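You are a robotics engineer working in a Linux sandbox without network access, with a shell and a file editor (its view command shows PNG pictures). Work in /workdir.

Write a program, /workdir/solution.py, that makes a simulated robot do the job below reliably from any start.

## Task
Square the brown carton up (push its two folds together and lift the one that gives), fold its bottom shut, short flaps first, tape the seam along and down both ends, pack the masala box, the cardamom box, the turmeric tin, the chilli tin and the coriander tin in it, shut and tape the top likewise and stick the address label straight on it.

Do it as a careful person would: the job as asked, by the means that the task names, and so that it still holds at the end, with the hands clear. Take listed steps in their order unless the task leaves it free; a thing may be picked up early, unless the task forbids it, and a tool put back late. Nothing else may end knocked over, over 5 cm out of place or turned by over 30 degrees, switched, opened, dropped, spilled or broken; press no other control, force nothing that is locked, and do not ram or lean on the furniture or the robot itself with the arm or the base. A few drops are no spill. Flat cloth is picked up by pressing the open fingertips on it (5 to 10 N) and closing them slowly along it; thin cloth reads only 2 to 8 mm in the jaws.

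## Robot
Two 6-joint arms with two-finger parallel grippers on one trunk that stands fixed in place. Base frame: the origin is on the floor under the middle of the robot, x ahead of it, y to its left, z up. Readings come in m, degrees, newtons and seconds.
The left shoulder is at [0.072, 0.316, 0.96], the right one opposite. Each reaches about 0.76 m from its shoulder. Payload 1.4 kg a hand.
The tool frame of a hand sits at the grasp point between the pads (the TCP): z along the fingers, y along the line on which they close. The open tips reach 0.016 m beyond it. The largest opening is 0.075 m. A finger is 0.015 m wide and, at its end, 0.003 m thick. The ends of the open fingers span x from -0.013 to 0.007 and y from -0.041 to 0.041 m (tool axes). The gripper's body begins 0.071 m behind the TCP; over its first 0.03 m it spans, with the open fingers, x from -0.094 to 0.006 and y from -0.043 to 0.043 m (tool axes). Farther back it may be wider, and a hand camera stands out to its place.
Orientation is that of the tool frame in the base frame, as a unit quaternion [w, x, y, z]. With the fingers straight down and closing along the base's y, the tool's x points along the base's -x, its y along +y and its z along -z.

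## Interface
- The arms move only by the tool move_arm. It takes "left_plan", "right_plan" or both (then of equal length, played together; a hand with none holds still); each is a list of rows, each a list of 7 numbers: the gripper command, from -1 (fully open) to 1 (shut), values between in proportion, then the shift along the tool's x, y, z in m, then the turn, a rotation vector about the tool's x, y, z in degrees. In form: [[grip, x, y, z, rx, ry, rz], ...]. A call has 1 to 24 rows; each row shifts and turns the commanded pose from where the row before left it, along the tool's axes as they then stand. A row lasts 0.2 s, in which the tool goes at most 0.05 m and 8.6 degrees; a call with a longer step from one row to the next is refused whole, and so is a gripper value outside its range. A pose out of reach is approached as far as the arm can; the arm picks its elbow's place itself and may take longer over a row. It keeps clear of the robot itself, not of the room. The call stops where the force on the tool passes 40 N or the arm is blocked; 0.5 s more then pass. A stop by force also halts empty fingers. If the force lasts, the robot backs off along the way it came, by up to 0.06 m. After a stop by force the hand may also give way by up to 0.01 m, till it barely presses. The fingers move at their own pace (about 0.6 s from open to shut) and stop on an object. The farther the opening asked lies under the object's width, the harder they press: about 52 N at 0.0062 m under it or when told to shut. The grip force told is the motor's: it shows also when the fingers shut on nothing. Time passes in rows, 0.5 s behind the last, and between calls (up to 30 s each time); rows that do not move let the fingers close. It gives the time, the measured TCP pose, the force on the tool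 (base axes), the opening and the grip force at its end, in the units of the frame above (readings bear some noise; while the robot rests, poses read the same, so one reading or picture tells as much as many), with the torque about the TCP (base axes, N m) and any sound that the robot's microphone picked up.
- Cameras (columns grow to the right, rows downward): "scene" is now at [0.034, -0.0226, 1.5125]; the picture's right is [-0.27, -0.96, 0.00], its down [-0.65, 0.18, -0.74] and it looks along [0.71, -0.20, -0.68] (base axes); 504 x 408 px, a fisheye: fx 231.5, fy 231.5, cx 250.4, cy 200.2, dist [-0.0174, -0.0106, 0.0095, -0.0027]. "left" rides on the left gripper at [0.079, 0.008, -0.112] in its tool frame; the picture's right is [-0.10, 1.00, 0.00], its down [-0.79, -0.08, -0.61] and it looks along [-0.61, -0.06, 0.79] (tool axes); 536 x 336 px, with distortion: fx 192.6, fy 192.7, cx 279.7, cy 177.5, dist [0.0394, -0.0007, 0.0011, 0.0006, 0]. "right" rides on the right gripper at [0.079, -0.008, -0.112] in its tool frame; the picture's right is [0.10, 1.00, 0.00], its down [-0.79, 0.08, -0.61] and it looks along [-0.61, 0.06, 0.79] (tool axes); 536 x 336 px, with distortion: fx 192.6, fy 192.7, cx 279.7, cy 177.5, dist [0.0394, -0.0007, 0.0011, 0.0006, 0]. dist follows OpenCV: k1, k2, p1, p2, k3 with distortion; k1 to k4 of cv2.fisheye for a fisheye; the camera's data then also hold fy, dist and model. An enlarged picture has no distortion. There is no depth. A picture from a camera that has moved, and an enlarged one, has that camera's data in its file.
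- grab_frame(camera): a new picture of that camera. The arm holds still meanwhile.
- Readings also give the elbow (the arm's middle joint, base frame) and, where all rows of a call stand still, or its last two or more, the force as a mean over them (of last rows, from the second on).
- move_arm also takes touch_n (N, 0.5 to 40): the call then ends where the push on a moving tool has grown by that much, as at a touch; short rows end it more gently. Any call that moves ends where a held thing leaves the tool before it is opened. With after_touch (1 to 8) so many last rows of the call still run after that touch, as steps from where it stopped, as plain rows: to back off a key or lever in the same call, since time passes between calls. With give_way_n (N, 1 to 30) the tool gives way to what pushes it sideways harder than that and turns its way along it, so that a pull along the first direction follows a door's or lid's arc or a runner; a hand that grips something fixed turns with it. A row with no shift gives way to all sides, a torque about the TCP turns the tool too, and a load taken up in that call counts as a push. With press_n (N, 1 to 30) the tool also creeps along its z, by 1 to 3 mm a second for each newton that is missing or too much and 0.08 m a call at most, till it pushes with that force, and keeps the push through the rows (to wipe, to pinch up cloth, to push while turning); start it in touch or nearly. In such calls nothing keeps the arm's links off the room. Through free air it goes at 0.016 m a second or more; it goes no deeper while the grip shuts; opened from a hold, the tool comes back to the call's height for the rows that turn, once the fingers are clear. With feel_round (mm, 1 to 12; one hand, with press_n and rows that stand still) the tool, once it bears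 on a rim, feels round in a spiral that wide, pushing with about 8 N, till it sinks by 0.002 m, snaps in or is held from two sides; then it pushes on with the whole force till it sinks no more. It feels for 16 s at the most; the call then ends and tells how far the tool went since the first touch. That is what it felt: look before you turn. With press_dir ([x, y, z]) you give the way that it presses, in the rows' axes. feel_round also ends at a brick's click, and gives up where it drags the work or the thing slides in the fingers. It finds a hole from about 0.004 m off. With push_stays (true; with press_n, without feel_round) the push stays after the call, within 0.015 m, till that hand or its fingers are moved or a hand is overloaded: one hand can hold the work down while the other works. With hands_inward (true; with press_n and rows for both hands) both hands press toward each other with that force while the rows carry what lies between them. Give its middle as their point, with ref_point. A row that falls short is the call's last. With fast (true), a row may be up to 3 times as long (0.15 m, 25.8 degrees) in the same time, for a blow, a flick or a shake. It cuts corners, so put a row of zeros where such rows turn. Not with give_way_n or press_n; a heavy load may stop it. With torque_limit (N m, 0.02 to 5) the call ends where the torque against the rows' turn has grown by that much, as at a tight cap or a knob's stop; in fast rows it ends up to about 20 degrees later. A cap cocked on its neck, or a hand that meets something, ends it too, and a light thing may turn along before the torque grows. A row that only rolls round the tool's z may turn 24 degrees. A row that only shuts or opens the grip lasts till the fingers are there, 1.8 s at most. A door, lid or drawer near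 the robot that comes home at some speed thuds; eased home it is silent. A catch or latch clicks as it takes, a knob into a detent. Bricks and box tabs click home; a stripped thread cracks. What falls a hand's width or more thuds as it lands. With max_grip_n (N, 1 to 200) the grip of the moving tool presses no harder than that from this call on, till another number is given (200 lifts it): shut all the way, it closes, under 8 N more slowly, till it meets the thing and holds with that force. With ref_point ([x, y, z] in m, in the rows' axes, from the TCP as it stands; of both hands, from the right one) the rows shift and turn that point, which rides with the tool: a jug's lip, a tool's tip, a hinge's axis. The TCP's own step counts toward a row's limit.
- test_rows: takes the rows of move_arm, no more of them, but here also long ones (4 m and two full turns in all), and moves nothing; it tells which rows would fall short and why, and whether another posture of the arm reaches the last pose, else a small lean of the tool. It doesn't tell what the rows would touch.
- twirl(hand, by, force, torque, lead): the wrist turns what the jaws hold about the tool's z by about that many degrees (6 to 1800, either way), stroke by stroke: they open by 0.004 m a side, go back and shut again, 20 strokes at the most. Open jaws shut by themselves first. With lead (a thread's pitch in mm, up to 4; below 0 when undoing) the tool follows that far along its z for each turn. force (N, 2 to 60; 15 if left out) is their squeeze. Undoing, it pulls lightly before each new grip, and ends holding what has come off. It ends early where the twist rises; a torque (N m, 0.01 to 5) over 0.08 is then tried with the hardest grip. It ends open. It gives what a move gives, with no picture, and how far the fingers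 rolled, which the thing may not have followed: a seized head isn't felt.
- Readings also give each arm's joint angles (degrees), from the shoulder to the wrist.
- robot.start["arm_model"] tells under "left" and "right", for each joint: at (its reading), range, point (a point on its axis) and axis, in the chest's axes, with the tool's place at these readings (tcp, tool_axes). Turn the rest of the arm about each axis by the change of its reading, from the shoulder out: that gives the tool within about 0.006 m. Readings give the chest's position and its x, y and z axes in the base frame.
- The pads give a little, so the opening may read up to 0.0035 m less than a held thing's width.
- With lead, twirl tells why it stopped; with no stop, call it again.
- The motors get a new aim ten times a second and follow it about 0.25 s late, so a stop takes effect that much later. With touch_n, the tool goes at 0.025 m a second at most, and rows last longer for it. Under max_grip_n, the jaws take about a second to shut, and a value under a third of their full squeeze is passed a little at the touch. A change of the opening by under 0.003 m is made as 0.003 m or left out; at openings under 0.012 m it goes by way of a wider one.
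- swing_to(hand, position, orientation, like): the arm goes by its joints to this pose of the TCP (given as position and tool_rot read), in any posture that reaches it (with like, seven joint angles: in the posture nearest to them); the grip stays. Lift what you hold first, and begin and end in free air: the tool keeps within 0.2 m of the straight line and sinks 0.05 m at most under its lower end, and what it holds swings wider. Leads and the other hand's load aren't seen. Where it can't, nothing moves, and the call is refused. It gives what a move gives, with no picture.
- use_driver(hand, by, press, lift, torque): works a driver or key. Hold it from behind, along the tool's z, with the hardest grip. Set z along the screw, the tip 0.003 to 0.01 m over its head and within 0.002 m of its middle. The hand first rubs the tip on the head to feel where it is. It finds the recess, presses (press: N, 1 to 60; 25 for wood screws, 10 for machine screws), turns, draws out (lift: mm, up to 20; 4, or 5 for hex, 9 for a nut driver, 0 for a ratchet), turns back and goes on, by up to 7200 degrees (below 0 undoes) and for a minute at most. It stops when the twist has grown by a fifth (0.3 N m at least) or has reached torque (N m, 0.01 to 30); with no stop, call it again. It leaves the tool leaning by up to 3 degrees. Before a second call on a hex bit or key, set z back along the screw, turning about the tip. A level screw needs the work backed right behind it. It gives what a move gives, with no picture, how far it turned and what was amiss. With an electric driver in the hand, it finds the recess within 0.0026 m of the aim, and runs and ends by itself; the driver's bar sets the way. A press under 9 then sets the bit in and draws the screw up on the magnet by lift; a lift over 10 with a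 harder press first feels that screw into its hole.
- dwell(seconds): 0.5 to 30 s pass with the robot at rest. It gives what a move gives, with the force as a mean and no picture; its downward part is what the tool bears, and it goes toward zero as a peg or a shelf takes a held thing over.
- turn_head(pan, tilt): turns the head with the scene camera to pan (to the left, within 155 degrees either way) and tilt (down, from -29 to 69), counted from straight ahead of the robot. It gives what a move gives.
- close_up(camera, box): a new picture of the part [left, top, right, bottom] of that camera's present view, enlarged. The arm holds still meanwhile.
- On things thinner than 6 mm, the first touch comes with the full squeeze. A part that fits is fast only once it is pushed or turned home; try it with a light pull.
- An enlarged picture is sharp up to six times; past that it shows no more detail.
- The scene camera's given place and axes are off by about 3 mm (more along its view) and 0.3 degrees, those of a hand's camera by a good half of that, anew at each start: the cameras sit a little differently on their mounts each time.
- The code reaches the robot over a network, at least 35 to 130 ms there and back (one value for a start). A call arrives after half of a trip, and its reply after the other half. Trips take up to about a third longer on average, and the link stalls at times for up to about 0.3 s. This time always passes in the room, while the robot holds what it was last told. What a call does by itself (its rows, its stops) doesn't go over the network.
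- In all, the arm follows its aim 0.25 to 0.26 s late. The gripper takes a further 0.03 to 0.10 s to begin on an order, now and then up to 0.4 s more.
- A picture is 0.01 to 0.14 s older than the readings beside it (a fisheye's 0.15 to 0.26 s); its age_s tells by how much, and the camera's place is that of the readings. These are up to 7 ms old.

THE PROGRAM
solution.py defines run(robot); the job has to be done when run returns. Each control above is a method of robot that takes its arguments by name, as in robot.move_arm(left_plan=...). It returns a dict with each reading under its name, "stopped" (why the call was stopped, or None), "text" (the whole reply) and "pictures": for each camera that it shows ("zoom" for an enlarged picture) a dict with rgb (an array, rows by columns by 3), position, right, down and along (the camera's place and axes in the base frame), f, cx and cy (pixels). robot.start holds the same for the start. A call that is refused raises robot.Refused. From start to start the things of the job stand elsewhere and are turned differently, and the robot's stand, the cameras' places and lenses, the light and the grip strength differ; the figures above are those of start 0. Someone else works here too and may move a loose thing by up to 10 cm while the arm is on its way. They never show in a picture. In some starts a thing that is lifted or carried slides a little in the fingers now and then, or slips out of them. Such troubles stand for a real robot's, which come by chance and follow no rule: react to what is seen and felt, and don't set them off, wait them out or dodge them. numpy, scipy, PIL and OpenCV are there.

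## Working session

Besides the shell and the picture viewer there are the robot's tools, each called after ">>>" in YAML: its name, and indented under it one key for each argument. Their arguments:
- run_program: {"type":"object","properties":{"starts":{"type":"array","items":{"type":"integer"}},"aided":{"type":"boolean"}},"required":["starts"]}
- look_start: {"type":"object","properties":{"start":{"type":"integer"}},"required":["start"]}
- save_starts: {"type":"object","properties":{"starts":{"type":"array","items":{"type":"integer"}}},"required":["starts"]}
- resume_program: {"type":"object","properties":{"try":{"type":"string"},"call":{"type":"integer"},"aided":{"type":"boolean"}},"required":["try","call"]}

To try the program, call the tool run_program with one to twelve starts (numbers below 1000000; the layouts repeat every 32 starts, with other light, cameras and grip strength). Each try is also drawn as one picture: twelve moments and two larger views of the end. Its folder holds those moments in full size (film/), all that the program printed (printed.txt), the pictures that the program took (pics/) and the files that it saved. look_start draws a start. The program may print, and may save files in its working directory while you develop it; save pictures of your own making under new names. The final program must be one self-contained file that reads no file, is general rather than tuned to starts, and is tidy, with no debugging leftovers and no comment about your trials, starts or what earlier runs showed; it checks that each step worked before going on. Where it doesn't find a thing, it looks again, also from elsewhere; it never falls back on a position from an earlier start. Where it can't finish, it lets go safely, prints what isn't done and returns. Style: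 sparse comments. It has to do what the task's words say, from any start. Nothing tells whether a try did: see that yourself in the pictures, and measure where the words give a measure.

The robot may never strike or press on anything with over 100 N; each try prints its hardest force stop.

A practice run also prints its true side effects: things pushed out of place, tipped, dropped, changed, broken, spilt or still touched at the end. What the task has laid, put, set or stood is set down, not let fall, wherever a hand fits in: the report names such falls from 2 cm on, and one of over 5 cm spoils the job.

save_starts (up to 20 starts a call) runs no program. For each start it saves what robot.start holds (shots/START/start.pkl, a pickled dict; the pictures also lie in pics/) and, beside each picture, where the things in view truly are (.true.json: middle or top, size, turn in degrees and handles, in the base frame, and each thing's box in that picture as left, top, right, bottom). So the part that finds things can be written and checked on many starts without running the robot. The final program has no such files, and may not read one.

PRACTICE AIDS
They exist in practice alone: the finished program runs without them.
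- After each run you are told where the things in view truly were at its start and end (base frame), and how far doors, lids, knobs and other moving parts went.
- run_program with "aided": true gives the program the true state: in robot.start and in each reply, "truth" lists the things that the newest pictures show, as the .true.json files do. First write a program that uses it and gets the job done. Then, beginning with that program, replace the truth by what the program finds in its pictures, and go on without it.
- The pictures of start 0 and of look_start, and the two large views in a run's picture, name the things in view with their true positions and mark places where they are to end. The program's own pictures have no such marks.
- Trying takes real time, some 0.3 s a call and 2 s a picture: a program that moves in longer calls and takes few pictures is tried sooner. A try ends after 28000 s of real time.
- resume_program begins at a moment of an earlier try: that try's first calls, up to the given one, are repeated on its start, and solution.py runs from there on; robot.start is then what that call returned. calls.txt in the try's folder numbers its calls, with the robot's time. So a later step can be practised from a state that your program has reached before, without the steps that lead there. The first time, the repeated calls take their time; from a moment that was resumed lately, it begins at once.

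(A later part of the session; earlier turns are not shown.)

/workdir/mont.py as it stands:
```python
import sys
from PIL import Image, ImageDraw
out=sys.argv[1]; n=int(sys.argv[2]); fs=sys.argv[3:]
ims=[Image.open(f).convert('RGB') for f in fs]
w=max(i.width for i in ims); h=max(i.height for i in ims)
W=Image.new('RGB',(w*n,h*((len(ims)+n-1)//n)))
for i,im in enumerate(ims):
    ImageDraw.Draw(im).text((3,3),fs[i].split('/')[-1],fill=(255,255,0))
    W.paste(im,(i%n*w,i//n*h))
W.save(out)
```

>>> run_program:
  starts: [640,641,642,643,644,645,646,647,648,649,650,651]

```text
start 640: the program ran to its end; ended at 1420 s after 685 calls; force stops 1, the hardest at 51 N; side effects: none; picture: runs/161_start640/film.png
truly, at the start (base frame, m): masala box middle [0.46, 0.426, 0.758], turned 59.0 degrees; brown carton inside top [0.485, 0.128, 0.818], turned -104.0 degrees; cardamom box middle [0.586, 0.473, 0.758], turned -104.0 degrees; turmeric tin middle [0.677, 0.32, 0.76], turned 44.0 degrees; chilli tin middle [0.341, 0.356, 0.76], turned -115.0 degrees; coriander tin middle [0.684, 0.105, 0.76], turned -145.0 degrees; address label middle [0.406, -0.443, 0.815], turned -112.0 degrees; brown carton back bottom flap middle [0.406, -0.007, 0.751], turned to 0.0 degrees (shut 90.0, open 0.0); brown carton back wall middle [0.492, -0.028, 0.751], turned to 178.0 degrees (shut 90.0, open 0.0); brown carton left bottom flap middle [0.455, 0.172, 0.748], turned to 0.0 degrees (shut 90.0, open 0.0); brown carton front bottom flap middle [0.442, 0.139, 0.742], turned to 0.0 degrees (shut 90.0, open 0.0); brown carton left wall middle [0.537, 0.152, 0.748], turned to 2.0 degrees (shut 90.0, open 0.0); brown carton back top flap middle [0.579,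 -0.049, 0.751], turned to 0.0 degrees (shut 90.0, open 0.0); red tape gun middle [0.538, -0.281, 0.769], turned 2.0 degrees; brown carton left top flap middle [0.619, 0.131, 0.748], turned to 0.0 degrees (shut 90.0, open 0.0); brown carton front top flap middle [0.615, 0.096, 0.742], turned to 0.0 degrees (shut 90.0, open 0.0)
truly, at the end (base frame, m): brown carton middle [0.405, 0.069, 0.792], turned 33.0 degrees; chilli tin middle [0.361, -0.013, 0.768], turned -95.0 degrees; coriander tin middle [0.428, -0.006, 0.766], turned -92.0 degrees; address label middle [0.451, -0.022, 0.845], turned -59.0 degrees
truly, parts that move: brown carton back bottom flap turns from 90 (shut) to 0 (open) degrees: 0 at the start, -24.8 to 90.5 on the way, 90 at the end; brown carton back wall turns from 90 (shut) to 0 (open) degrees: 178 at the start, 45 to 178 on the way, 92.5 at the end; brown carton left bottom flap turns from 90 (shut) to 0 (open) degrees: 0 at the start, 0 to 172 on the way, 89.7 at the end; brown carton front bottom flap turns from 90 (shut) to 0 (open) degrees: 0 at the start, -4.9 to 90.5 on the way, 90 at the end; brown carton left wall turns from 90 (shut) to 0 (open) degrees: 2 at the start, 2 to 101.6 on the way, 87.5 at the end; brown carton back top flap turns from 90 (shut) to 0 (open) degrees: 0 at the start, -80.2 to 90.3 on the way, 90.2 at the end; brown carton left top flap turns from 90 (shut) to 0 (open) degrees: 0 at the start, -72.1 to 115.6 on the way, 89.9 at the end; brown carton front top flap turns from 90 (shut) to 0 (open) degrees: 0 at the start, -75.2 to 90.3 on the way, 90.3 at the end
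The carton is packed, taped and labelled.

start 641: the program ran to its end; ended at 1492 s after 718 calls; force stops 0; side effects: none; picture: runs/161_start641/film.png
truly, at the start (base frame, m): brown carton middle [0.354, 0.114, 0.742], turned -67.0 degrees; masala box middle [0.6, 0.451, 0.758], turned 135.0 degrees; brown carton inside top [0.312, 0.096, 0.818], turned -67.0 degrees; cardamom box middle [0.317, 0.455, 0.758], turned -159.0 degrees; turmeric tin middle [0.444, 0.369, 0.76], turned 114.0 degrees; chilli tin middle [0.361, 0.55, 0.76], turned -108.0 degrees; coriander tin middle [0.413, 0.284, 0.76], turned -9.0 degrees; address label middle [0.345, -0.41, 0.815], turned -82.0 degrees; brown carton front bottom flap middle [0.272, 0.079, 0.742], turned to 0.0 degrees (shut 90.0, open 0.0); brown carton back bottom flap middle [0.33, -0.059, 0.751], turned to 0.0 degrees (shut 90.0, open 0.0); brown carton left bottom flap middle [0.262, 0.113, 0.748], turned to 0.0 degrees (shut 90.0, open 0.0); brown carton back wall middle [0.412, -0.024, 0.751], turned to 178.0 degrees (shut 90.0, open 0.0); brown carton left wall middle [0.34, 0.146, 0.748], turned to 2.0 degrees (shut 90.0, open 0.0); brown carton front top flap middle [0.435, 0.148, 0.742], turned to 0.0 degrees (shut 90.0, open 0.0); brown carton back top flap middle [0.494, 0.01, 0.751], turned to 0.0 degrees (shut 90.0, open 0.0); brown carton left top flap middle [0.418, 0.179, 0.748], turned to 0.0 degrees (shut 90.0, open 0.0)
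truly, at the end (base frame, m): brown carton middle [0.396, 0.066, 0.792], turned 34.0 degrees; coriander tin middle [0.423, -0.008, 0.766], turned 24.0 degrees; address label middle [0.452, -0.015, 0.845], turned -55.0 degrees; label feeder middle [0.37, -0.406, 0.777], turned -82.0 degrees
truly, parts that move: brown carton front bottom flap turns from 90 (shut) to 0 (open) degrees: 0 at the start, -4.8 to 90.4 on the way, 90 at the end; brown carton back bottom flap turns from 90 (shut) to 0 (open) degrees: 0 at the start, -16.4 to 90.5 on the way, 90 at the end; brown carton left bottom flap turns from 90 (shut) to 0 (open) degrees: 0 at the start, 0 to 172 on the way, 89.7 at the end; brown carton back wall turns from 90 (shut) to 0 (open) degrees: 178 at the start, 45 to 178 on the way, 92.5 at the end; brown carton left wall turns from 90 (shut) to 0 (open) degrees: 2 at the start, 2 to 107.5 on the way, 87.5 at the end; brown carton front top flap turns from 90 (shut) to 0 (open) degrees: 0 at the start, -67.7 to 90.3 on the way, 90.2 at the end; brown carton back top flap turns from 90 (shut) to 0 (open) degrees: 0 at the start, -78.5 to 90.3 on the way, 90.3 at the end; brown carton left top flap turns from 90 (shut) to 0 (open) degrees: 0 at the start, -69.5 to 114.2 on the way, 89.9 at the end
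The carton is packed, taped and labelled.

start 642: the program ran to its end; ended at 1654 s after 750 calls; force stops 1, the hardest at 44 N; side effects: none; picture: runs/161_start642/film.png
truly, at the start (base frame, m): masala box middle [0.378, 0.426, 0.758], turned -6.0 degrees; brown carton inside top [0.456, 0.168, 0.818], turned -120.0 degrees; cardamom box middle [0.659, 0.379, 0.758], turned -106.0 degrees; turmeric tin middle [0.619, 0.585, 0.76], turned 94.0 degrees; chilli tin middle [0.512, 0.554, 0.76], turned -97.0 degrees; coriander tin middle [0.548, 0.383, 0.76], turned 50.0 degrees; address label middle [0.397, -0.371, 0.815], turned -89.0 degrees; label feeder middle [0.423, -0.37, 0.777], turned -89.0 degrees; red tape gun middle [0.488, -0.181, 0.769], turned 2.0 degrees; brown carton right top flap middle [0.477, -0.057, 0.744], turned to -0.0 degrees (shut 90.0, open 0.0); brown carton right wall middle [0.403, -0.016, 0.744], turned to 2.0 degrees (shut 90.0, open 0.0); brown carton back top flap middle [0.498, -0.029, 0.751], turned to 0.0 degrees (shut 90.0, open 0.0); brown carton right bottom flap middle [0.33, 0.027, 0.744], turned to -0.0 degrees (shut 90.0, open 0.0); brown carton back wall middle [0.421, 0.015, 0.751], turned to 178.0 degrees (shut 90.0, open 0.0)
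truly, at the end (base frame, m): brown carton middle [0.407, 0.076, 0.792], turned 34.0 degrees; coriander tin middle [0.432, 0.001, 0.766], turned 145.0 degrees; address label middle [0.454, -0.01, 0.845], turned -57.0 degrees
truly, parts that move: brown carton right top flap turns from 90 (shut) to 0 (open) degrees: -0 at the start, -80.9 to 118.3 on the way, 89.9 at the end; brown carton right wall turns from 90 (shut) to 0 (open) degrees: 2 at the start, 2 to 135 on the way, 87.5 at the end; brown carton back top flap turns from 90 (shut) to 0 (open) degrees: 0 at the start, -76.6 to 90.3 on the way, 90.3 at the end; brown carton right bottom flap turns from 90 (shut) to 0 (open) degrees: -0 at the start, -0 to 172 on the way, 89.9 at the end; brown carton back wall turns from 90 (shut) to 0 (open) degrees: 178 at the start, 45 to 178 on the way, 92.5 at the end; brown carton back bottom flap turns from 90 (shut) to 0 (open) degrees: 0 at the start, -19.7 to 90.5 on the way, 90 at the end; brown carton front bottom flap turns from 90 (shut) to 0 (open) degrees: 0 at the start, -4.7 to 90.5 on the way, 90 at the end; brown carton left bottom flap turns from 90 (shut) to 0 (open) degrees: 0 at the start, -0.1 to 172 on the way, 89.7 at the end
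The carton is packed, taped and labelled.

start 643: the program ran to its end; ended at 1757 s after 812 calls; force stops 0; side effects: none; picture: runs/161_start643/film.png
truly, at the start (base frame, m): masala box middle [0.315, 0.299, 0.758], turned -98.0 degrees; brown carton inside top [0.379, 0.127, 0.818], turned -91.0 degrees; cardamom box middle [0.584, 0.362, 0.758], turned 14.0 degrees; turmeric tin middle [0.396, 0.35, 0.76], turned -86.0 degrees; chilli tin middle [0.507, 0.467, 0.76], turned 75.0 degrees; coriander tin middle [0.622, 0.484, 0.76], turned -100.0 degrees; address label middle [0.494, -0.416, 0.815], turned -95.0 degrees; brown carton back bottom flap middle [0.332, -0.022, 0.751], turned to 0.0 degrees (shut 90.0, open 0.0); brown carton front bottom flap middle [0.335, 0.128, 0.742], turned to 0.0 degrees (shut 90.0, open 0.0); brown carton back wall middle [0.421, -0.024, 0.751], turned to 178.0 degrees (shut 90.0, open 0.0); brown carton left bottom flap middle [0.34, 0.163, 0.748], turned to 0.0 degrees (shut 90.0, open 0.0); brown carton left wall middle [0.425, 0.161, 0.748], turned to 2.0 degrees (shut 90.0, open 0.0); brown carton back top flap middle [0.51, -0.026, 0.751], turned to 0.0 degrees (shut 90.0, open 0.0); brown carton front top flap middle [0.513, 0.124, 0.742], turned to 0.0 degrees (shut 90.0, open 0.0); brown carton left top flap middle [0.509, 0.159, 0.748], turned to 0.0 degrees (shut 90.0, open 0.0); red tape gun middle [0.488, -0.231, 0.769], turned 2.0 degrees
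truly, at the end (base frame, m): brown carton middle [0.395, 0.067, 0.792], turned 33.0 degrees; coriander tin middle [0.423, -0.011, 0.766], turned -85.0 degrees; address label middle [0.45, -0.022, 0.845], turned -58.0 degrees
truly, parts that move: brown carton back bottom flap turns from 90 (shut) to 0 (open) degrees: 0 at the start, -29.7 to 90.5 on the way, 90 at the end; brown carton front bottom flap turns from 90 (shut) to 0 (open) degrees: 0 at the start, -6.7 to 90.5 on the way, 90 at the end; brown carton back wall turns from 90 (shut) to 0 (open) degrees: 178 at the start, 45 to 178 on the way, 92.6 at the end; brown carton left bottom flap turns from 90 (shut) to 0 (open) degrees: 0 at the start, -0.2 to 172 on the way, 89.7 at the end; brown carton left wall turns from 90 (shut) to 0 (open) degrees: 2 at the start, 2 to 103.3 on the way, 87.4 at the end; brown carton back top flap turns from 90 (shut) to 0 (open) degrees: 0 at the start, -82.2 to 90.3 on the way, 90.3 at the end; brown carton front top flap turns from 90 (shut) to 0 (open) degrees: 0 at the start, -71.5 to 90.3 on the way, 90.3 at the end; brown carton left top flap turns from 90 (shut) to 0 (open) degrees: 0 at the start, -77.7 to 113.7 on the way, 90 at the end
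The carton is packed, taped and labelled.

start 644: the program ran to its end; ended at 1475 s after 711 calls; force stops 0; side effects: none; picture: runs/161_start644/film.png
truly, at the start (base frame, m): brown carton middle [0.415, 0.075, 0.742], turned -90.0 degrees; masala box middle [0.519, 0.409, 0.758], turned 13.0 degrees; brown carton inside top [0.37, 0.075, 0.818], turned -90.0 degrees; cardamom box middle [0.475, 0.239, 0.758], turned 13.0 degrees; turmeric tin middle [0.418, 0.329, 0.76], turned 102.0 degrees; chilli tin middle [0.416, 0.47, 0.76], turned 54.0 degrees; coriander tin middle [0.642, 0.329, 0.76], turned -43.0 degrees; address label middle [0.405, -0.43, 0.815], turned -90.0 degrees; brown carton back bottom flap middle [0.326, -0.075, 0.751], turned to 0.0 degrees (shut 90.0, open 0.0); brown carton front bottom flap middle [0.326, 0.075, 0.742], turned to 0.0 degrees (shut 90.0, open 0.0); brown carton back wall middle [0.415, -0.075, 0.751], turned to 178.0 degrees (shut 90.0, open 0.0); brown carton left bottom flap middle [0.33, 0.11, 0.748], turned to 0.0 degrees (shut 90.0, open 0.0); brown carton left wall middle [0.415, 0.11, 0.748], turned to 2.0 degrees (shut 90.0, open 0.0); brown carton back top flap middle [0.504, -0.075, 0.751], turned to 0.0 degrees (shut 90.0, open 0.0); brown carton front top flap middle [0.504, 0.075, 0.742], turned to 0.0 degrees (shut 90.0, open 0.0); brown carton left top flap middle [0.5, 0.11, 0.748], turned to 0.0 degrees (shut 90.0, open 0.0)
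truly, at the end (base frame, m): brown carton middle [0.404, 0.078, 0.792], turned 30.0 degrees; coriander tin middle [0.424, 0.0, 0.766], turned -17.0 degrees; address label middle [0.453, -0.014, 0.845], turned -61.0 degrees
truly, parts that move: brown carton back bottom flap turns from 90 (shut) to 0 (open) degrees: 0 at the start, -21 to 90.5 on the way, 90 at the end; brown carton front bottom flap turns from 90 (shut) to 0 (open) degrees: 0 at the start, -7.2 to 90.4 on the way, 90 at the end; brown carton back wall turns from 90 (shut) to 0 (open) degrees: 178 at the start, 45 to 178 on the way, 92.5 at the end; brown carton left bottom flap turns from 90 (shut) to 0 (open) degrees: 0 at the start, 0 to 172 on the way, 89.7 at the end; brown carton left wall turns from 90 (shut) to 0 (open) degrees: 2 at the start, 2 to 103.1 on the way, 87.5 at the end; brown carton back top flap turns from 90 (shut) to 0 (open) degrees: 0 at the start, -81.3 to 90.3 on the way, 90.2 at the end; brown carton front top flap turns from 90 (shut) to 0 (open) degrees: 0 at the start, -77.7 to 90.3 on the way, 90.3 at the end; brown carton left top flap turns from 90 (shut) to 0 (open) degrees: 0 at the start, -75.4 to 117 on the way, 89.9 at the end
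The carton is packed, taped and labelled.

start 645: the program ran to its end; ended at 1546 s after 748 calls; force stops 0; side effects: none; picture: runs/161_start645/film.png
truly, at the start (base frame, m): brown carton middle [0.434, 0.035, 0.742], turned -76.0 degrees; masala box middle [0.543, 0.263, 0.758], turned 146.0 degrees; brown carton inside top [0.391, 0.025, 0.818], turned -76.0 degrees; cardamom box middle [0.637, 0.371, 0.758], turned -158.0 degrees; turmeric tin middle [0.398, 0.257, 0.76], turned 32.0 degrees; chilli tin middle [0.363, 0.367, 0.76], turned 143.0 degrees; coriander tin middle [0.716, 0.237, 0.76], turned -154.0 degrees; address label middle [0.404, -0.446, 0.815], turned -85.0 degrees; brown carton front bottom flap middle [0.348, 0.015, 0.742], turned to 0.0 degrees (shut 90.0, open 0.0); brown carton back bottom flap middle [0.383, -0.131, 0.751], turned to 0.0 degrees (shut 90.0, open 0.0); brown carton left bottom flap middle [0.344, 0.05, 0.748], turned to 0.0 degrees (shut 90.0, open 0.0); brown carton back wall middle [0.469, -0.11, 0.751], turned to 178.0 degrees (shut 90.0, open 0.0); brown carton left wall middle [0.426, 0.07, 0.748], turned to 2.0 degrees (shut 90.0, open 0.0); brown carton front top flap middle [0.521, 0.056, 0.742], turned to 0.0 degrees (shut 90.0, open 0.0); brown carton left top flap middle [0.509, 0.089, 0.748], turned to 0.0 degrees (shut 90.0, open 0.0); brown carton back top flap middle [0.556, -0.09, 0.751], turned to 0.0 degrees (shut 90.0, open 0.0)
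truly, at the end (base frame, m): brown carton middle [0.393, 0.059, 0.792], turned 34.0 degrees; coriander tin middle [0.416, -0.016, 0.766], turned -114.0 degrees; address label middle [0.436, -0.446, 0.815], turned -90.0 degrees
truly, parts that move: brown carton front bottom flap turns from 90 (shut) to 0 (open) degrees: 0 at the start, -5.1 to 90.5 on the way, 90 at the end; brown carton back bottom flap turns from 90 (shut) to 0 (open) degrees: 0 at the start, -29.7 to 90.5 on the way, 90 at the end; brown carton left bottom flap turns from 90 (shut) to 0 (open) degrees: 0 at the start, 0 to 172 on the way, 89.7 at the end; brown carton back wall turns from 90 (shut) to 0 (open) degrees: 178 at the start, 45 to 178 on the way, 92.5 at the end; brown carton left wall turns from 90 (shut) to 0 (open) degrees: 2 at the start, 2 to 135 on the way, 87.5 at the end; brown carton front top flap turns from 90 (shut) to 0 (open) degrees: 0 at the start, -81.3 to 90.3 on the way, 90.3 at the end; brown carton left top flap turns from 90 (shut) to 0 (open) degrees: 0 at the start, -77.7 to 112.7 on the way, 90 at the end; brown carton back top flap turns from 90 (shut) to 0 (open) degrees: 0 at the start, -82.1 to 90.3 on the way, 90.3 at the end
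Stopped: the label is not on the carton. Not done: stick the label on.

start 646: the program ran to its end; ended at 1511 s after 730 calls; force stops 0; side effects: none; picture: runs/161_start646/film.png
truly, at the start (base frame, m): brown carton middle [0.405, -0.033, 0.742], turned -95.0 degrees; masala box middle [0.421, 0.157, 0.758], turned -46.0 degrees; brown carton inside top [0.36, -0.029, 0.818], turned -95.0 degrees; cardamom box middle [0.546, 0.301, 0.758], turned 69.0 degrees; turmeric tin middle [0.3, 0.215, 0.76], turned 57.0 degrees; chilli tin middle [0.431, 0.343, 0.76], turned -167.0 degrees; coriander tin middle [0.564, 0.181, 0.76], turned -154.0 degrees; address label middle [0.433, -0.562, 0.815], turned -62.0 degrees; brown carton left bottom flap middle [0.324, 0.01, 0.748], turned to 0.0 degrees (shut 90.0, open 0.0); brown carton back bottom flap middle [0.302, -0.174, 0.751], turned to 0.0 degrees (shut 90.0, open 0.0); brown carton left wall middle [0.408, 0.002, 0.748], turned to 2.0 degrees (shut 90.0, open 0.0); brown carton front bottom flap middle [0.316, -0.025, 0.742], turned to 0.0 degrees (shut 90.0, open 0.0); brown carton back wall middle [0.391, -0.183, 0.751], turned to 178.0 degrees (shut 90.0, open 0.0); brown carton left top flap middle [0.493, -0.006, 0.748], turned to 0.0 degrees (shut 90.0, open 0.0); brown carton front top flap middle [0.493, -0.042, 0.742], turned to 0.0 degrees (shut 90.0, open 0.0); brown carton back top flap middle [0.479, -0.191, 0.751], turned to 0.0 degrees (shut 90.0, open 0.0)
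truly, at the end (base frame, m): brown carton middle [0.41, 0.076, 0.792], turned 34.0 degrees; coriander tin middle [0.436, 0.002, 0.766], turned -18.0 degrees; address label middle [0.464, -0.012, 0.845], turned -57.0 degrees
truly, parts that move: brown carton left bottom flap turns from 90 (shut) to 0 (open) degrees: 0 at the start, -0.8 to 172 on the way, 89.7 at the end; brown carton back bottom flap turns from 90 (shut) to 0 (open) degrees: 0 at the start, -30.8 to 90.6 on the way, 90 at the end; brown carton left wall turns from 90 (shut) to 0 (open) degrees: 2 at the start, 2 to 135 on the way, 87.5 at the end; brown carton front bottom flap turns from 90 (shut) to 0 (open) degrees: 0 at the start, -3.2 to 90.5 on the way, 90 at the end; brown carton back wall turns from 90 (shut) to 0 (open) degrees: 178 at the start, 45 to 178 on the way, 92.5 at the end; brown carton left top flap turns from 90 (shut) to 0 (open) degrees: 0 at the start, -75.4 to 114.4 on the way, 89.9 at the end; brown carton front top flap turns from 90 (shut) to 0 (open) degrees: 0 at the start, -73.7 to 90.3 on the way, 90.3 at the end; brown carton back top flap turns from 90 (shut) to 0 (open) degrees: 0 at the start, -83.7 to 90.3 on the way, 90.3 at the end
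The carton is packed, taped and labelled.

start 647: the program ran to its end; ended at 1405 s after 678 calls; force stops 1, the hardest at 49 N; side effects: none; picture: runs/161_start647/film.png
truly, at the start (base frame, m): brown carton middle [0.415, 0.075, 0.742], turned -90.0 degrees; masala box middle [0.546, 0.409, 0.758], turned -145.0 degrees; brown carton inside top [0.37, 0.075, 0.818], turned -90.0 degrees; cardamom box middle [0.598, 0.136, 0.758], turned -42.0 degrees; turmeric tin middle [0.441, 0.463, 0.76], turned 123.0 degrees; chilli tin middle [0.305, 0.339, 0.76], turned 51.0 degrees; coriander tin middle [0.448, 0.237, 0.76], turned -94.0 degrees; address label middle [0.405, -0.43, 0.815], turned -90.0 degrees; brown carton back bottom flap middle [0.326, -0.075, 0.751], turned to 0.0 degrees (shut 90.0, open 0.0); brown carton front bottom flap middle [0.326, 0.075, 0.742], turned to 0.0 degrees (shut 90.0, open 0.0); brown carton back wall middle [0.415, -0.075, 0.751], turned to 178.0 degrees (shut 90.0, open 0.0); brown carton left bottom flap middle [0.33, 0.11, 0.748], turned to 0.0 degrees (shut 90.0, open 0.0); brown carton left wall middle [0.415, 0.11, 0.748], turned to 2.0 degrees (shut 90.0, open 0.0); brown carton back top flap middle [0.504, -0.075, 0.751], turned to 0.0 degrees (shut 90.0, open 0.0); brown carton front top flap middle [0.504, 0.075, 0.742], turned to 0.0 degrees (shut 90.0, open 0.0); brown carton left top flap middle [0.5, 0.11, 0.748], turned to 0.0 degrees (shut 90.0, open 0.0)
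truly, at the end (base frame, m): brown carton middle [0.405, 0.058, 0.792], turned 34.0 degrees; coriander tin middle [0.425, -0.023, 0.767], turned -51.0 degrees; address label middle [0.46, -0.028, 0.845], turned -58.0 degrees
truly, parts that move: brown carton back bottom flap turns from 90 (shut) to 0 (open) degrees: 0 at the start, -26.9 to 90.5 on the way, 90 at the end; brown carton front bottom flap turns from 90 (shut) to 0 (open) degrees: 0 at the start, -6.1 to 90.5 on the way, 90 at the end; brown carton back wall turns from 90 (shut) to 0 (open) degrees: 178 at the start, 45 to 178 on the way, 92.6 at the end; brown carton left bottom flap turns from 90 (shut) to 0 (open) degrees: 0 at the start, 0 to 172 on the way, 89.7 at the end; brown carton left wall turns from 90 (shut) to 0 (open) degrees: 2 at the start, 2 to 135 on the way, 87.4 at the end; brown carton back top flap turns from 90 (shut) to 0 (open) degrees: 0 at the start, -83.2 to 90.3 on the way, 90.2 at the end; brown carton front top flap turns from 90 (shut) to 0 (open) degrees: 0 at the start, -73.2 to 90.3 on the way, 90.2 at the end; brown carton left top flap turns from 90 (shut) to 0 (open) degrees: 0 at the start, -72.7 to 116.3 on the way, 89.9 at the end
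The carton is packed, taped and labelled.

start 648: the program ran to its end; ended at 1571 s after 752 calls; force stops 0; side effects: none; picture: runs/161_start648/film.png
truly, at the start (base frame, m): brown carton middle [0.387, 0.043, 0.742], turned -80.0 degrees; masala box middle [0.401, 0.398, 0.758], turned -156.0 degrees; brown carton inside top [0.343, 0.035, 0.818], turned -80.0 degrees; cardamom box middle [0.584, 0.302, 0.758], turned 114.0 degrees; turmeric tin middle [0.489, 0.234, 0.76], turned -144.0 degrees; chilli tin middle [0.385, 0.303, 0.76], turned -52.0 degrees; coriander tin middle [0.598, 0.011, 0.76], turned -5.0 degrees; address label middle [0.361, -0.486, 0.815], turned -98.0 degrees; label feeder middle [0.386, -0.49, 0.777], turned -98.0 degrees; red tape gun middle [0.438, -0.331, 0.769], turned 2.0 degrees; brown carton left wall middle [0.381, 0.077, 0.748], turned to 2.0 degrees (shut 90.0, open 0.0); brown carton left top flap middle [0.464, 0.092, 0.748], turned to 0.0 degrees (shut 90.0, open 0.0); brown carton left bottom flap middle [0.297, 0.063, 0.748], turned to 0.0 degrees (shut 90.0, open 0.0); brown carton front top flap middle [0.474, 0.058, 0.742], turned to 0.0 degrees (shut 90.0, open 0.0); brown carton front bottom flap middle [0.299, 0.027, 0.742], turned to 0.0 degrees (shut 90.0, open 0.0); brown carton right bottom flap middle [0.335, -0.154, 0.744], turned to -0.0 degrees (shut 90.0, open 0.0)
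truly, at the end (base frame, m): brown carton middle [0.397, 0.072, 0.792], turned 28.0 degrees; coriander tin middle [0.417, -0.009, 0.766], turned 53.0 degrees; address label middle [0.443, -0.022, 0.845], turned -64.0 degrees; label feeder middle [0.386, -0.49, 0.777], turned -98.0 degrees
truly, parts that move: brown carton left wall turns from 90 (shut) to 0 (open) degrees: 2 at the start, 2 to 135 on the way, 87.5 at the end; brown carton left top flap turns from 90 (shut) to 0 (open) degrees: 0 at the start, -78.9 to 113.7 on the way, 90 at the end; brown carton left bottom flap turns from 90 (shut) to 0 (open) degrees: 0 at the start, 0 to 172 on the way, 89.7 at the end; brown carton front top flap turns from 90 (shut) to 0 (open) degrees: 0 at the start, -73.6 to 90.3 on the way, 90.3 at the end; brown carton front bottom flap turns from 90 (shut) to 0 (open) degrees: 0 at the start, -4.6 to 90.5 on the way, 90 at the end; brown carton right bottom flap turns from 90 (shut) to 0 (open) degrees: -0 at the start, -0.4 to 172 on the way, 89.9 at the end; brown carton back bottom flap turns from 90 (shut) to 0 (open) degrees: 0 at the start, -30.9 to 90.5 on the way, 90 at the end; brown carton right wall turns from 90 (shut) to 0 (open) degrees: 2 at the start, 2 to 100.2 on the way, 87.5 at the end
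The carton is packed, taped and labelled.

start 649: the program ran to its end; ended at 1439 s after 707 calls; force stops 0; side effects: none; picture: runs/161_start649/film.png
truly, at the start (base frame, m): brown carton middle [0.349, 0.067, 0.742], turned -60.0 degrees; masala box middle [0.557, 0.134, 0.758], turned -92.0 degrees; brown carton inside top [0.31, 0.045, 0.818], turned -60.0 degrees; cardamom box middle [0.511, 0.26, 0.758], turned 78.0 degrees; turmeric tin middle [0.226, 0.338, 0.76], turned 32.0 degrees; chilli tin middle [0.391, 0.3, 0.76], turned 45.0 degrees; coriander tin middle [0.252, 0.466, 0.76], turned -110.0 degrees; address label middle [0.325, -0.476, 0.815], turned -81.0 degrees; brown carton front bottom flap middle [0.272, 0.023, 0.742], turned to 0.0 degrees (shut 90.0, open 0.0); brown carton left bottom flap middle [0.258, 0.056, 0.748], turned to 0.0 degrees (shut 90.0, open 0.0); brown carton back bottom flap middle [0.345, -0.107, 0.751], turned to 0.0 degrees (shut 90.0, open 0.0); brown carton left wall middle [0.332, 0.098, 0.748], turned to 2.0 degrees (shut 90.0, open 0.0); brown carton left top flap middle [0.405, 0.14, 0.748], turned to 0.0 degrees (shut 90.0, open 0.0); brown carton back wall middle [0.423, -0.063, 0.751], turned to 178.0 degrees (shut 90.0, open 0.0); brown carton front top flap middle [0.426, 0.111, 0.742], turned to 0.0 degrees (shut 90.0, open 0.0); brown carton back top flap middle [0.5, -0.019, 0.751], turned to 0.0 degrees (shut 90.0, open 0.0)
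truly, at the end (base frame, m): brown carton middle [0.395, 0.077, 0.792], turned 28.0 degrees; coriander tin middle [0.412, -0.002, 0.766], turned -137.0 degrees; address label middle [0.432, -0.011, 0.845], turned -62.0 degrees; label feeder middle [0.351, -0.472, 0.777], turned -81.0 degrees
truly, parts that move: brown carton front bottom flap turns from 90 (shut) to 0 (open) degrees: 0 at the start, -4.6 to 90.5 on the way, 90 at the end; brown carton left bottom flap turns from 90 (shut) to 0 (open) degrees: 0 at the start, 0 to 172 on the way, 89.7 at the end; brown carton back bottom flap turns from 90 (shut) to 0 (open) degrees: 0 at the start, -27 to 90.5 on the way, 90 at the end; brown carton left wall turns from 90 (shut) to 0 (open) degrees: 2 at the start, 2 to 101.8 on the way, 87.5 at the end; brown carton left top flap turns from 90 (shut) to 0 (open) degrees: 0 at the start, -74.5 to 112.3 on the way, 89.9 at the end; brown carton back wall turns from 90 (shut) to 0 (open) degrees: 178 at the start, 45 to 178 on the way, 92.5 at the end; brown carton front top flap turns from 90 (shut) to 0 (open) degrees: 0 at the start, -73.8 to 90.3 on the way, 90.2 at the end; brown carton back top flap turns from 90 (shut) to 0 (open) degrees: 0 at the start, -81.2 to 90.3 on the way, 90.2 at the end
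The carton is packed, taped and labelled.

start 650: the program ran to its end; ended at 1417 s after 686 calls; force stops 0; side effects: none; picture: runs/161_start650/film.png
truly, at the start (base frame, m): brown carton middle [0.299, 0.005, 0.742], turned -86.0 degrees; masala box middle [0.45, 0.351, 0.758], turned 169.0 degrees; brown carton inside top [0.254, 0.002, 0.818], turned -86.0 degrees; cardamom box middle [0.447, 0.221, 0.758], turned -93.0 degrees; turmeric tin middle [0.349, 0.209, 0.76], turned 146.0 degrees; chilli tin middle [0.287, 0.407, 0.76], turned -92.0 degrees; coriander tin middle [0.589, 0.303, 0.76], turned 146.0 degrees; address label middle [0.345, -0.5, 0.815], turned -75.0 degrees; brown carton back wall middle [0.309, -0.144, 0.751], turned to 178.0 degrees (shut 90.0, open 0.0); brown carton front bottom flap middle [0.21, -0.001, 0.742], turned to 0.0 degrees (shut 90.0, open 0.0); brown carton back bottom flap middle [0.221, -0.15, 0.751], turned to 0.0 degrees (shut 90.0, open 0.0); brown carton left wall middle [0.297, 0.04, 0.748], turned to 2.0 degrees (shut 90.0, open 0.0); brown carton left bottom flap middle [0.212, 0.034, 0.748], turned to 0.0 degrees (shut 90.0, open 0.0); brown carton front top flap middle [0.388, 0.011, 0.742], turned to 0.0 degrees (shut 90.0, open 0.0); brown carton back top flap middle [0.398, -0.138, 0.751], turned to 0.0 degrees (shut 90.0, open 0.0); brown carton left top flap middle [0.381, 0.046, 0.748], turned to 0.0 degrees (shut 90.0, open 0.0)
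truly, at the end (base frame, m): brown carton middle [0.396, 0.077, 0.792], turned 30.0 degrees; coriander tin middle [0.416, -0.002, 0.767], turned 174.0 degrees; address label middle [0.44, -0.016, 0.845], turned -60.0 degrees; label feeder middle [0.37, -0.494, 0.777], turned -75.0 degrees
truly, parts that move: brown carton back wall turns from 90 (shut) to 0 (open) degrees: 178 at the start, 45 to 178 on the way, 92.5 at the end; brown carton front bottom flap turns from 90 (shut) to 0 (open) degrees: 0 at the start, -4.4 to 90.5 on the way, 90.2 at the end; brown carton back bottom flap turns from 90 (shut) to 0 (open) degrees: 0 at the start, -28.3 to 90.5 on the way, 90 at the end; brown carton left wall turns from 90 (shut) to 0 (open) degrees: 2 at the start, 2 to 135 on the way, 87.5 at the end; brown carton left bottom flap turns from 90 (shut) to 0 (open) degrees: 0 at the start, -0.1 to 172 on the way, 89.7 at the end; brown carton front top flap turns from 90 (shut) to 0 (open) degrees: 0 at the start, -69.8 to 90.3 on the way, 90.2 at the end; brown carton back top flap turns from 90 (shut) to 0 (open) degrees: 0 at the start, -79.4 to 90.3 on the way, 90.2 at the end; brown carton left top flap turns from 90 (shut) to 0 (open) degrees: 0 at the start, -74.9 to 112.8 on the way, 89.9 at the end
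The carton is packed, taped and labelled.

start 651: the program ran to its end; ended at 1530 s after 746 calls; force stops 0; side effects: none; picture: runs/161_start651/film.png
truly, at the start (base frame, m): brown carton middle [0.432, 0.021, 0.742], turned -87.0 degrees; masala box middle [0.469, 0.297, 0.758], turned 10.0 degrees; brown carton inside top [0.387, 0.019, 0.818], turned -87.0 degrees; cardamom box middle [0.601, 0.085, 0.758], turned 123.0 degrees; turmeric tin middle [0.305, 0.284, 0.76], turned 89.0 degrees; chilli tin middle [0.316, 0.401, 0.76], turned -156.0 degrees; coriander tin middle [0.417, 0.202, 0.76], turned -26.0 degrees; address label middle [0.452, -0.529, 0.815], turned -67.0 degrees; red tape gun middle [0.439, -0.331, 0.769], turned 2.0 degrees; label feeder middle [0.476, -0.519, 0.777], turned -67.0 degrees; brown carton left bottom flap middle [0.345, 0.052, 0.748], turned to 0.0 degrees (shut 90.0, open 0.0); brown carton left wall middle [0.43, 0.056, 0.748], turned to 2.0 degrees (shut 90.0, open 0.0); brown carton left top flap middle [0.515, 0.061, 0.748], turned to 0.0 degrees (shut 90.0, open 0.0); brown carton front bottom flap middle [0.343, 0.017, 0.742], turned to 0.0 degrees (shut 90.0, open 0.0); brown carton right bottom flap middle [0.356, -0.168, 0.744], turned to -0.0 degrees (shut 90.0, open 0.0); brown carton front top flap middle [0.52, 0.026, 0.742], turned to 0.0 degrees (shut 90.0, open 0.0)
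truly, at the end (base frame, m): brown carton middle [0.396, 0.067, 0.792], turned 35.0 degrees; coriander tin middle [0.421, -0.009, 0.767], turned 23.0 degrees; address label middle [0.416, -0.55, 0.794], turned -67.0 degrees
truly, parts that move: brown carton left bottom flap turns from 90 (shut) to 0 (open) degrees: 0 at the start, -0.2 to 172 on the way, 89.7 at the end; brown carton left wall turns from 90 (shut) to 0 (open) degrees: 2 at the start, 2 to 135 on the way, 87.4 at the end; brown carton left top flap turns from 90 (shut) to 0 (open) degrees: 0 at the start, -75 to 115.6 on the way, 90 at the end; brown carton front bottom flap turns from 90 (shut) to 0 (open) degrees: 0 at the start, -6 to 90.5 on the way, 90 at the end; brown carton right bottom flap turns from 90 (shut) to 0 (open) degrees: -0 at the start, -0.4 to 172 on the way, 89.9 at the end; brown carton front top flap turns from 90 (shut) to 0 (open) degrees: 0 at the start, -73.6 to 90.3 on the way, 90.3 at the end; brown carton back bottom flap turns from 90 (shut) to 0 (open) degrees: 0 at the start, -24.4 to 90.5 on the way, 90 at the end; brown carton right wall turns from 90 (shut) to 0 (open) degrees: 2 at the start, 2 to 102.6 on the way, 87.4 at the end
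Stopped: the label is not on the carton. Not done: stick the label on.
```

```bash
cd /workdir/runs; for s in 645 651; do ls 161_start$s/pics/*.png | tail -32 | xargs -n1 basename | tr '\n' ' '; echo; done; tail -100 161_start645/calls.txt | awk '{printf "%s:%s:%s ", $1,$2,$4}'; echo; echo; tail -100 161_start651/calls.txt | awk '{printf "%s:%s:%s ", $1,$2,$4}'; cd /workdir/dev; sed -n '/^def find_label(/,/^def find_flat/p;/^def find_label_near/,/^def find_stuck/p' see.py
```

```text
609_right.png 613_right.png 617_zoom.png 624_zoom.png 626_right.png 666_right.png 669_right.png 678_zoom.png 679_zoom.png 682_right.png 694_zoom.png 704_zoom.png 705_zoom.png 711_right.png 721_zoom.png 725_zoom.png 726_zoom.png 730_right.png 739_zoom.png 743_zoom.png 744_zoom.png 749_right.png 758_zoom.png 762_zoom.png 763_zoom.png 766_right.png 778_zoom.png 782_zoom.png 783_zoom.png 786_right.png 798_zoom.png 803_zoom.png 
632_right.png 636_right.png 640_zoom.png 648_zoom.png 650_right.png 687_right.png 690_right.png 699_zoom.png 700_zoom.png 705_right.png 717_zoom.png 728_zoom.png 729_zoom.png 733_right.png 744_zoom.png 748_zoom.png 749_zoom.png 752_right.png 763_zoom.png 767_zoom.png 768_zoom.png 769_zoom.png 773_zoom.png 777_zoom.png 778_zoom.png 779_zoom.png 785_zoom.png 789_zoom.png 790_zoom.png 791_zoom.png 796_zoom.png 800_zoom.png 
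649:1380.7:move_arm 650:1381.7:move_arm 651:1381.9:grab_frame 652:1383.4:move_arm 653:1384.4:move_arm 654:1385.5:move_arm 655:1386.9:move_arm 656:1389.3:move_arm 657:1393.7:move_arm 658:1394.8:move_arm 659:1395.8:move_arm 660:1396.8:move_arm 661:1397.0:close_up 662:1398.3:move_arm 663:1402.7:move_arm 664:1406.3:move_arm 665:1406.4:close_up 666:1406.9:close_up 667:1410.4:move_arm 668:1411.5:move_arm 669:1412.5:move_arm 670:1412.7:grab_frame 671:1414.3:move_arm 672:1415.3:move_arm 673:1416.3:move_arm 674:1417.4:move_arm 675:1418.8:move_arm 676:1421.2:move_arm 677:1425.6:move_arm 678:1426.6:move_arm 679:1426.8:close_up 680:1428.2:move_arm 681:1432.3:move_arm 682:1436.0:move_arm 683:1436.1:close_up 684:1436.5:close_up 685:1439.9:move_arm 686:1440.9:move_arm 687:1442.0:move_arm 688:1443.0:move_arm 689:1443.2:grab_frame 690:1444.7:move_arm 691:1445.7:move_arm 692:1446.8:move_arm 693:1447.8:move_arm 694:1449.2:move_arm 695:1451.6:move_arm 696:1456.0:move_arm 697:1456.2:close_up 698:1457.6:move_arm 699:1462.0:move_arm 700:1465.6:move_arm 701:1465.7:close_up 702:1466.2:close_up 703:1469.5:move_arm 704:1470.6:move_arm 705:1470.7:grab_frame 706:1472.2:move_arm 707:1473.3:move_arm 708:1474.3:move_arm 709:1475.3:move_arm 710:1476.4:move_arm 711:1477.8:move_arm 712:1480.2:move_arm 713:1484.7:move_arm 714:1485.8:move_arm 715:1486.8:move_arm 716:1487.8:move_arm 717:1488.0:close_up 718:1489.2:move_arm 719:1493.5:move_arm 720:1497.1:move_arm 721:1497.2:close_up 722:1497.7:close_up 723:1501.3:move_arm 724:1502.4:move_arm 725:1502.5:grab_frame 726:1504.0:move_arm 727:1505.0:move_arm 728:1506.1:move_arm 729:1507.1:move_arm 730:1508.2:move_arm 731:1509.6:move_arm 732:1512.1:move_arm 733:1516.4:move_arm 734:1517.4:move_arm 735:1518.5:move_arm 736:1519.5:move_arm 737:1519.7:close_up 738:1520.9:move_arm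 739:1525.4:move_arm 740:1529.2:move_arm 741:1529.3:close_up 742:1530.5:move_arm 743:1534.5:move_arm 744:1538.6:move_arm 745:1542.2:move_arm 746:1543.3:move_arm 747:1544.7:move_arm 748:1546.4:move_arm 

647:1338.4:grab_frame 648:1341.4:move_arm 649:1342.7:move_arm 650:1344.0:move_arm 651:1347.3:move_arm 652:1348.3:move_arm 653:1349.3:move_arm 654:1350.3:move_arm 655:1352.3:move_arm 656:1353.7:move_arm 657:1354.9:move_arm 658:1359.0:move_arm 659:1359.1:close_up 660:1366.7:move_arm 661:1372.1:move_arm 662:1373.1:move_arm 663:1374.5:move_arm 664:1377.3:move_arm 665:1378.5:move_arm 666:1383.1:move_arm 667:1386.6:move_arm 668:1389.8:move_arm 669:1389.8:close_up 670:1390.4:close_up 671:1395.4:move_arm 672:1396.4:move_arm 673:1397.4:move_arm 674:1397.5:grab_frame 675:1399.2:move_arm 676:1400.2:move_arm 677:1401.2:move_arm 678:1402.6:move_arm 679:1405.0:move_arm 680:1406.0:move_arm 681:1411.1:move_arm 682:1412.1:move_arm 683:1413.1:move_arm 684:1414.2:move_arm 685:1414.4:close_up 686:1415.7:move_arm 687:1419.8:move_arm 688:1423.3:move_arm 689:1423.5:close_up 690:1423.8:close_up 691:1428.6:move_arm 692:1429.6:move_arm 693:1429.7:grab_frame 694:1431.2:move_arm 695:1432.4:move_arm 696:1433.4:move_arm 697:1434.8:move_arm 698:1437.0:move_arm 699:1442.7:move_arm 700:1443.7:move_arm 701:1444.7:move_arm 702:1445.7:move_arm 703:1445.8:close_up 704:1447.1:move_arm 705:1450.9:move_arm 706:1454.2:move_arm 707:1454.3:close_up 708:1454.7:close_up 709:1454.9:close_up 710:1459.2:move_arm 711:1463.0:move_arm 712:1464.0:move_arm 713:1464.0:close_up 714:1465.5:move_arm 715:1469.7:move_arm 716:1473.2:move_arm 717:1473.3:close_up 718:1473.7:close_up 719:1473.8:close_up 720:1478.1:move_arm 721:1481.8:move_arm 722:1482.8:move_arm 723:1483.8:move_arm 724:1484.8:move_arm 725:1484.9:close_up 726:1486.1:move_arm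 727:1490.3:move_arm 728:1493.9:move_arm 729:1494.0:close_up 730:1494.4:close_up 731:1494.5:close_up 732:1498.8:move_arm 733:1502.4:move_arm 734:1503.6:move_arm 735:1504.6:move_arm 736:1504.7:close_up 737:1505.9:move_arm 738:1510.1:move_arm 739:1513.7:move_arm 740:1513.8:close_up 741:1514.9:move_arm 742:1520.3:move_arm 743:1525.8:move_arm 744:1526.8:move_arm 745:1528.2:move_arm 746:1529.8:move_arm def find_label(pic, where):
    """Pose of the label on its feeder; the yaw points from its free end into the feeder."""
    white = (pic.val > 0.5) & (pic.sat < 0.2)
    dark = (pic.val < 0.32) & (pic.sat < 0.3)
    score = cv2.morphologyEx(white.astype(np.uint8), cv2.MORPH_CLOSE, np.ones((5, 5), np.uint8)) * 1.5 - 0.5
    guesses = [(*p[:2], a) for area, p in pic.blobs(white, LABEL_Z) if 0.003 < area < 0.012 and where(p) for a in range(0, 180, 10)]
    if guesses:
        pose = pic.fit(score, lambda x: placed([CORNERS * LABEL], x, LABEL_Z), guesses, (0.006, 0.006, 4))
        if pic.share(score, placed([CORNERS * LABEL], pose, LABEL_Z)) > 0.5:
            ends = [pic.share(dark, placed([CORNERS * (0.02, 0.1, 0) + s * 0.072 * X], pose, LABEL_Z)) for s in (1, -1)]
            return vec(*pose[:2], wrap(pose[2] + 180 * (ends[1] > ends[0] + 0.2 or pose[2] > 90 and ends[0] < ends[1] + 0.2)))


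FLAT = [CORNERS * (HEIGHT + 2 * FLAP, LENGTH + WIDTH - 0.002, 0.004) + 0.006 * Z]


def find_flat(pic, where):
def find_label_near(pic, near):
    """Middle of the label at close range, where its size tells how far off it is."""
    score = 2.0 * cv2.morphologyEx(((pic.val > 0.36) & (pic.sat < 0.18)).astype(np.uint8), cv2.MORPH_CLOSE, np.ones((9, 9), np.uint8)) - 1
    middle = lifted(near, LABEL_Z)

    def shape(x):
        return [placed([CORNERS * LABEL], x, LABEL_Z)[0] + x[3] * unit(middle - pic.o)]

    x = pic.fit(score, shape, [(*near, 0)], (0.006, 0.006, 4, 0.01))
    if pic.share(score, shape(x)) > 0.75 and abs(wrap(x[2] - near[2])) < 12:
        return shape(x)[0].mean(0)


def label_shape(edge, yaw):
    """The label leads off from the middle of its held edge and droops."""
    s, c = sincos(48 - 30 * np.linspace(0.93, 0.07, 7) ** 3)
    spine = np.vstack([np.zeros(3), np.cumsum(np.c_[c, 0 * c, -s], 0) * LABEL[0] / 7])
    return placed([np.array([p + k * LABEL[1] * Y for p in pair for k in (-0.5, 0.5)]) for pair in zip(spine, spine[1:])], (*edge[:2], yaw), edge[2])


def paper(pic):
    """Speaks for the printed label or for the carton at each pixel."""
    white = cv2.morphologyEx(((pic.val > 0.42) & (pic.sat < 0.24) & (pic.table < 0.1)).astype(np.uint8), cv2.MORPH_CLOSE, np.ones((7, 7), np.uint8))
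    return np.where(white, 1, -np.abs(pic.card()))


def find_held_label(pic, edge, yaw):
    """The middle of the held edge, and the yaw."""
    score = paper(pic) - 0.1

    def shape(x):
        return label_shape(edge + (*x[:2], 0), yaw + x[2])

    x = pic.fit(score, shape, [(a, b, 0) for a in (-0.012, 0, 0.012) for b in (-0.012, 0, 0.012)], (0.004, 0.004, 3), 5, 4)
    print('held label', x.round(3), pic.share(score, shape(x)))  #D
    return vec(*(edge[:2] + x[:2]), yaw + x[2]) if pic.share(score, shape(x)) > 0.4 else None


def find_stuck_label(pic, near, z):
```

```bash
cd /workdir/runs/161_start645/pics; python3 /workdir/mont.py /tmp/m.png 3 679_zoom.png 682_right.png 694_zoom.png 705_zoom.png 711_right.png 721_zoom.png; cd ../../161_start651/pics; python3 /workdir/mont.py /tmp/m2.png 3 700_zoom.png 705_right.png 717_zoom.png 729_zoom.png 733_right.png 744_zoom.png 749_zoom.png 752_right.png 768_zoom.png; sed -n 612,651p /workdir/runs/161_start645/calls.txt | awk '{printf "%s:%s:%s ", $1,$2,$4}'; echo; sed -n 635,660p /workdir/runs/161_start651/calls.txt | awk '{printf "%s:%s:%s ", $1,$2,$4}'
```

```text
612:1296.2:move_arm 613:1297.3:move_arm 614:1299.3:move_arm 615:1300.4:move_arm 616:1301.8:move_arm 617:1307.3:move_arm 618:1312.4:move_arm 619:1312.5:close_up 620:1312.9:close_up 621:1320.4:move_arm 622:1321.5:move_arm 623:1321.6:grab_frame 624:1324.7:move_arm 625:1326.0:move_arm 626:1327.2:move_arm 627:1329.9:move_arm 628:1330.9:move_arm 629:1332.0:move_arm 630:1333.0:move_arm 631:1335.0:move_arm 632:1336.1:move_arm 633:1337.3:move_arm 634:1342.1:move_arm 635:1342.2:close_up 636:1350.1:move_arm 637:1355.5:move_arm 638:1356.5:move_arm 639:1358.0:move_arm 640:1360.8:move_arm 641:1362.2:move_arm 642:1366.9:move_arm 643:1371.1:move_arm 644:1374.9:move_arm 645:1375.1:close_up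 646:1375.6:close_up 647:1378.6:move_arm 648:1379.7:move_arm 649:1380.7:move_arm 650:1381.7:move_arm 651:1381.9:grab_frame 
635:1313.4:move_arm 636:1315.4:move_arm 637:1316.4:move_arm 638:1317.8:move_arm 639:1322.8:move_arm 640:1327.2:move_arm 641:1327.3:close_up 642:1327.8:close_up 643:1335.3:move_arm 644:1336.3:move_arm 645:1337.3:move_arm 646:1338.3:move_arm 647:1338.4:grab_frame 648:1341.4:move_arm 649:1342.7:move_arm 650:1344.0:move_arm 651:1347.3:move_arm 652:1348.3:move_arm 653:1349.3:move_arm 654:1350.3:move_arm 655:1352.3:move_arm 656:1353.7:move_arm 657:1354.9:move_arm 658:1359.0:move_arm 659:1359.1:close_up 660:1366.7:move_arm 
```

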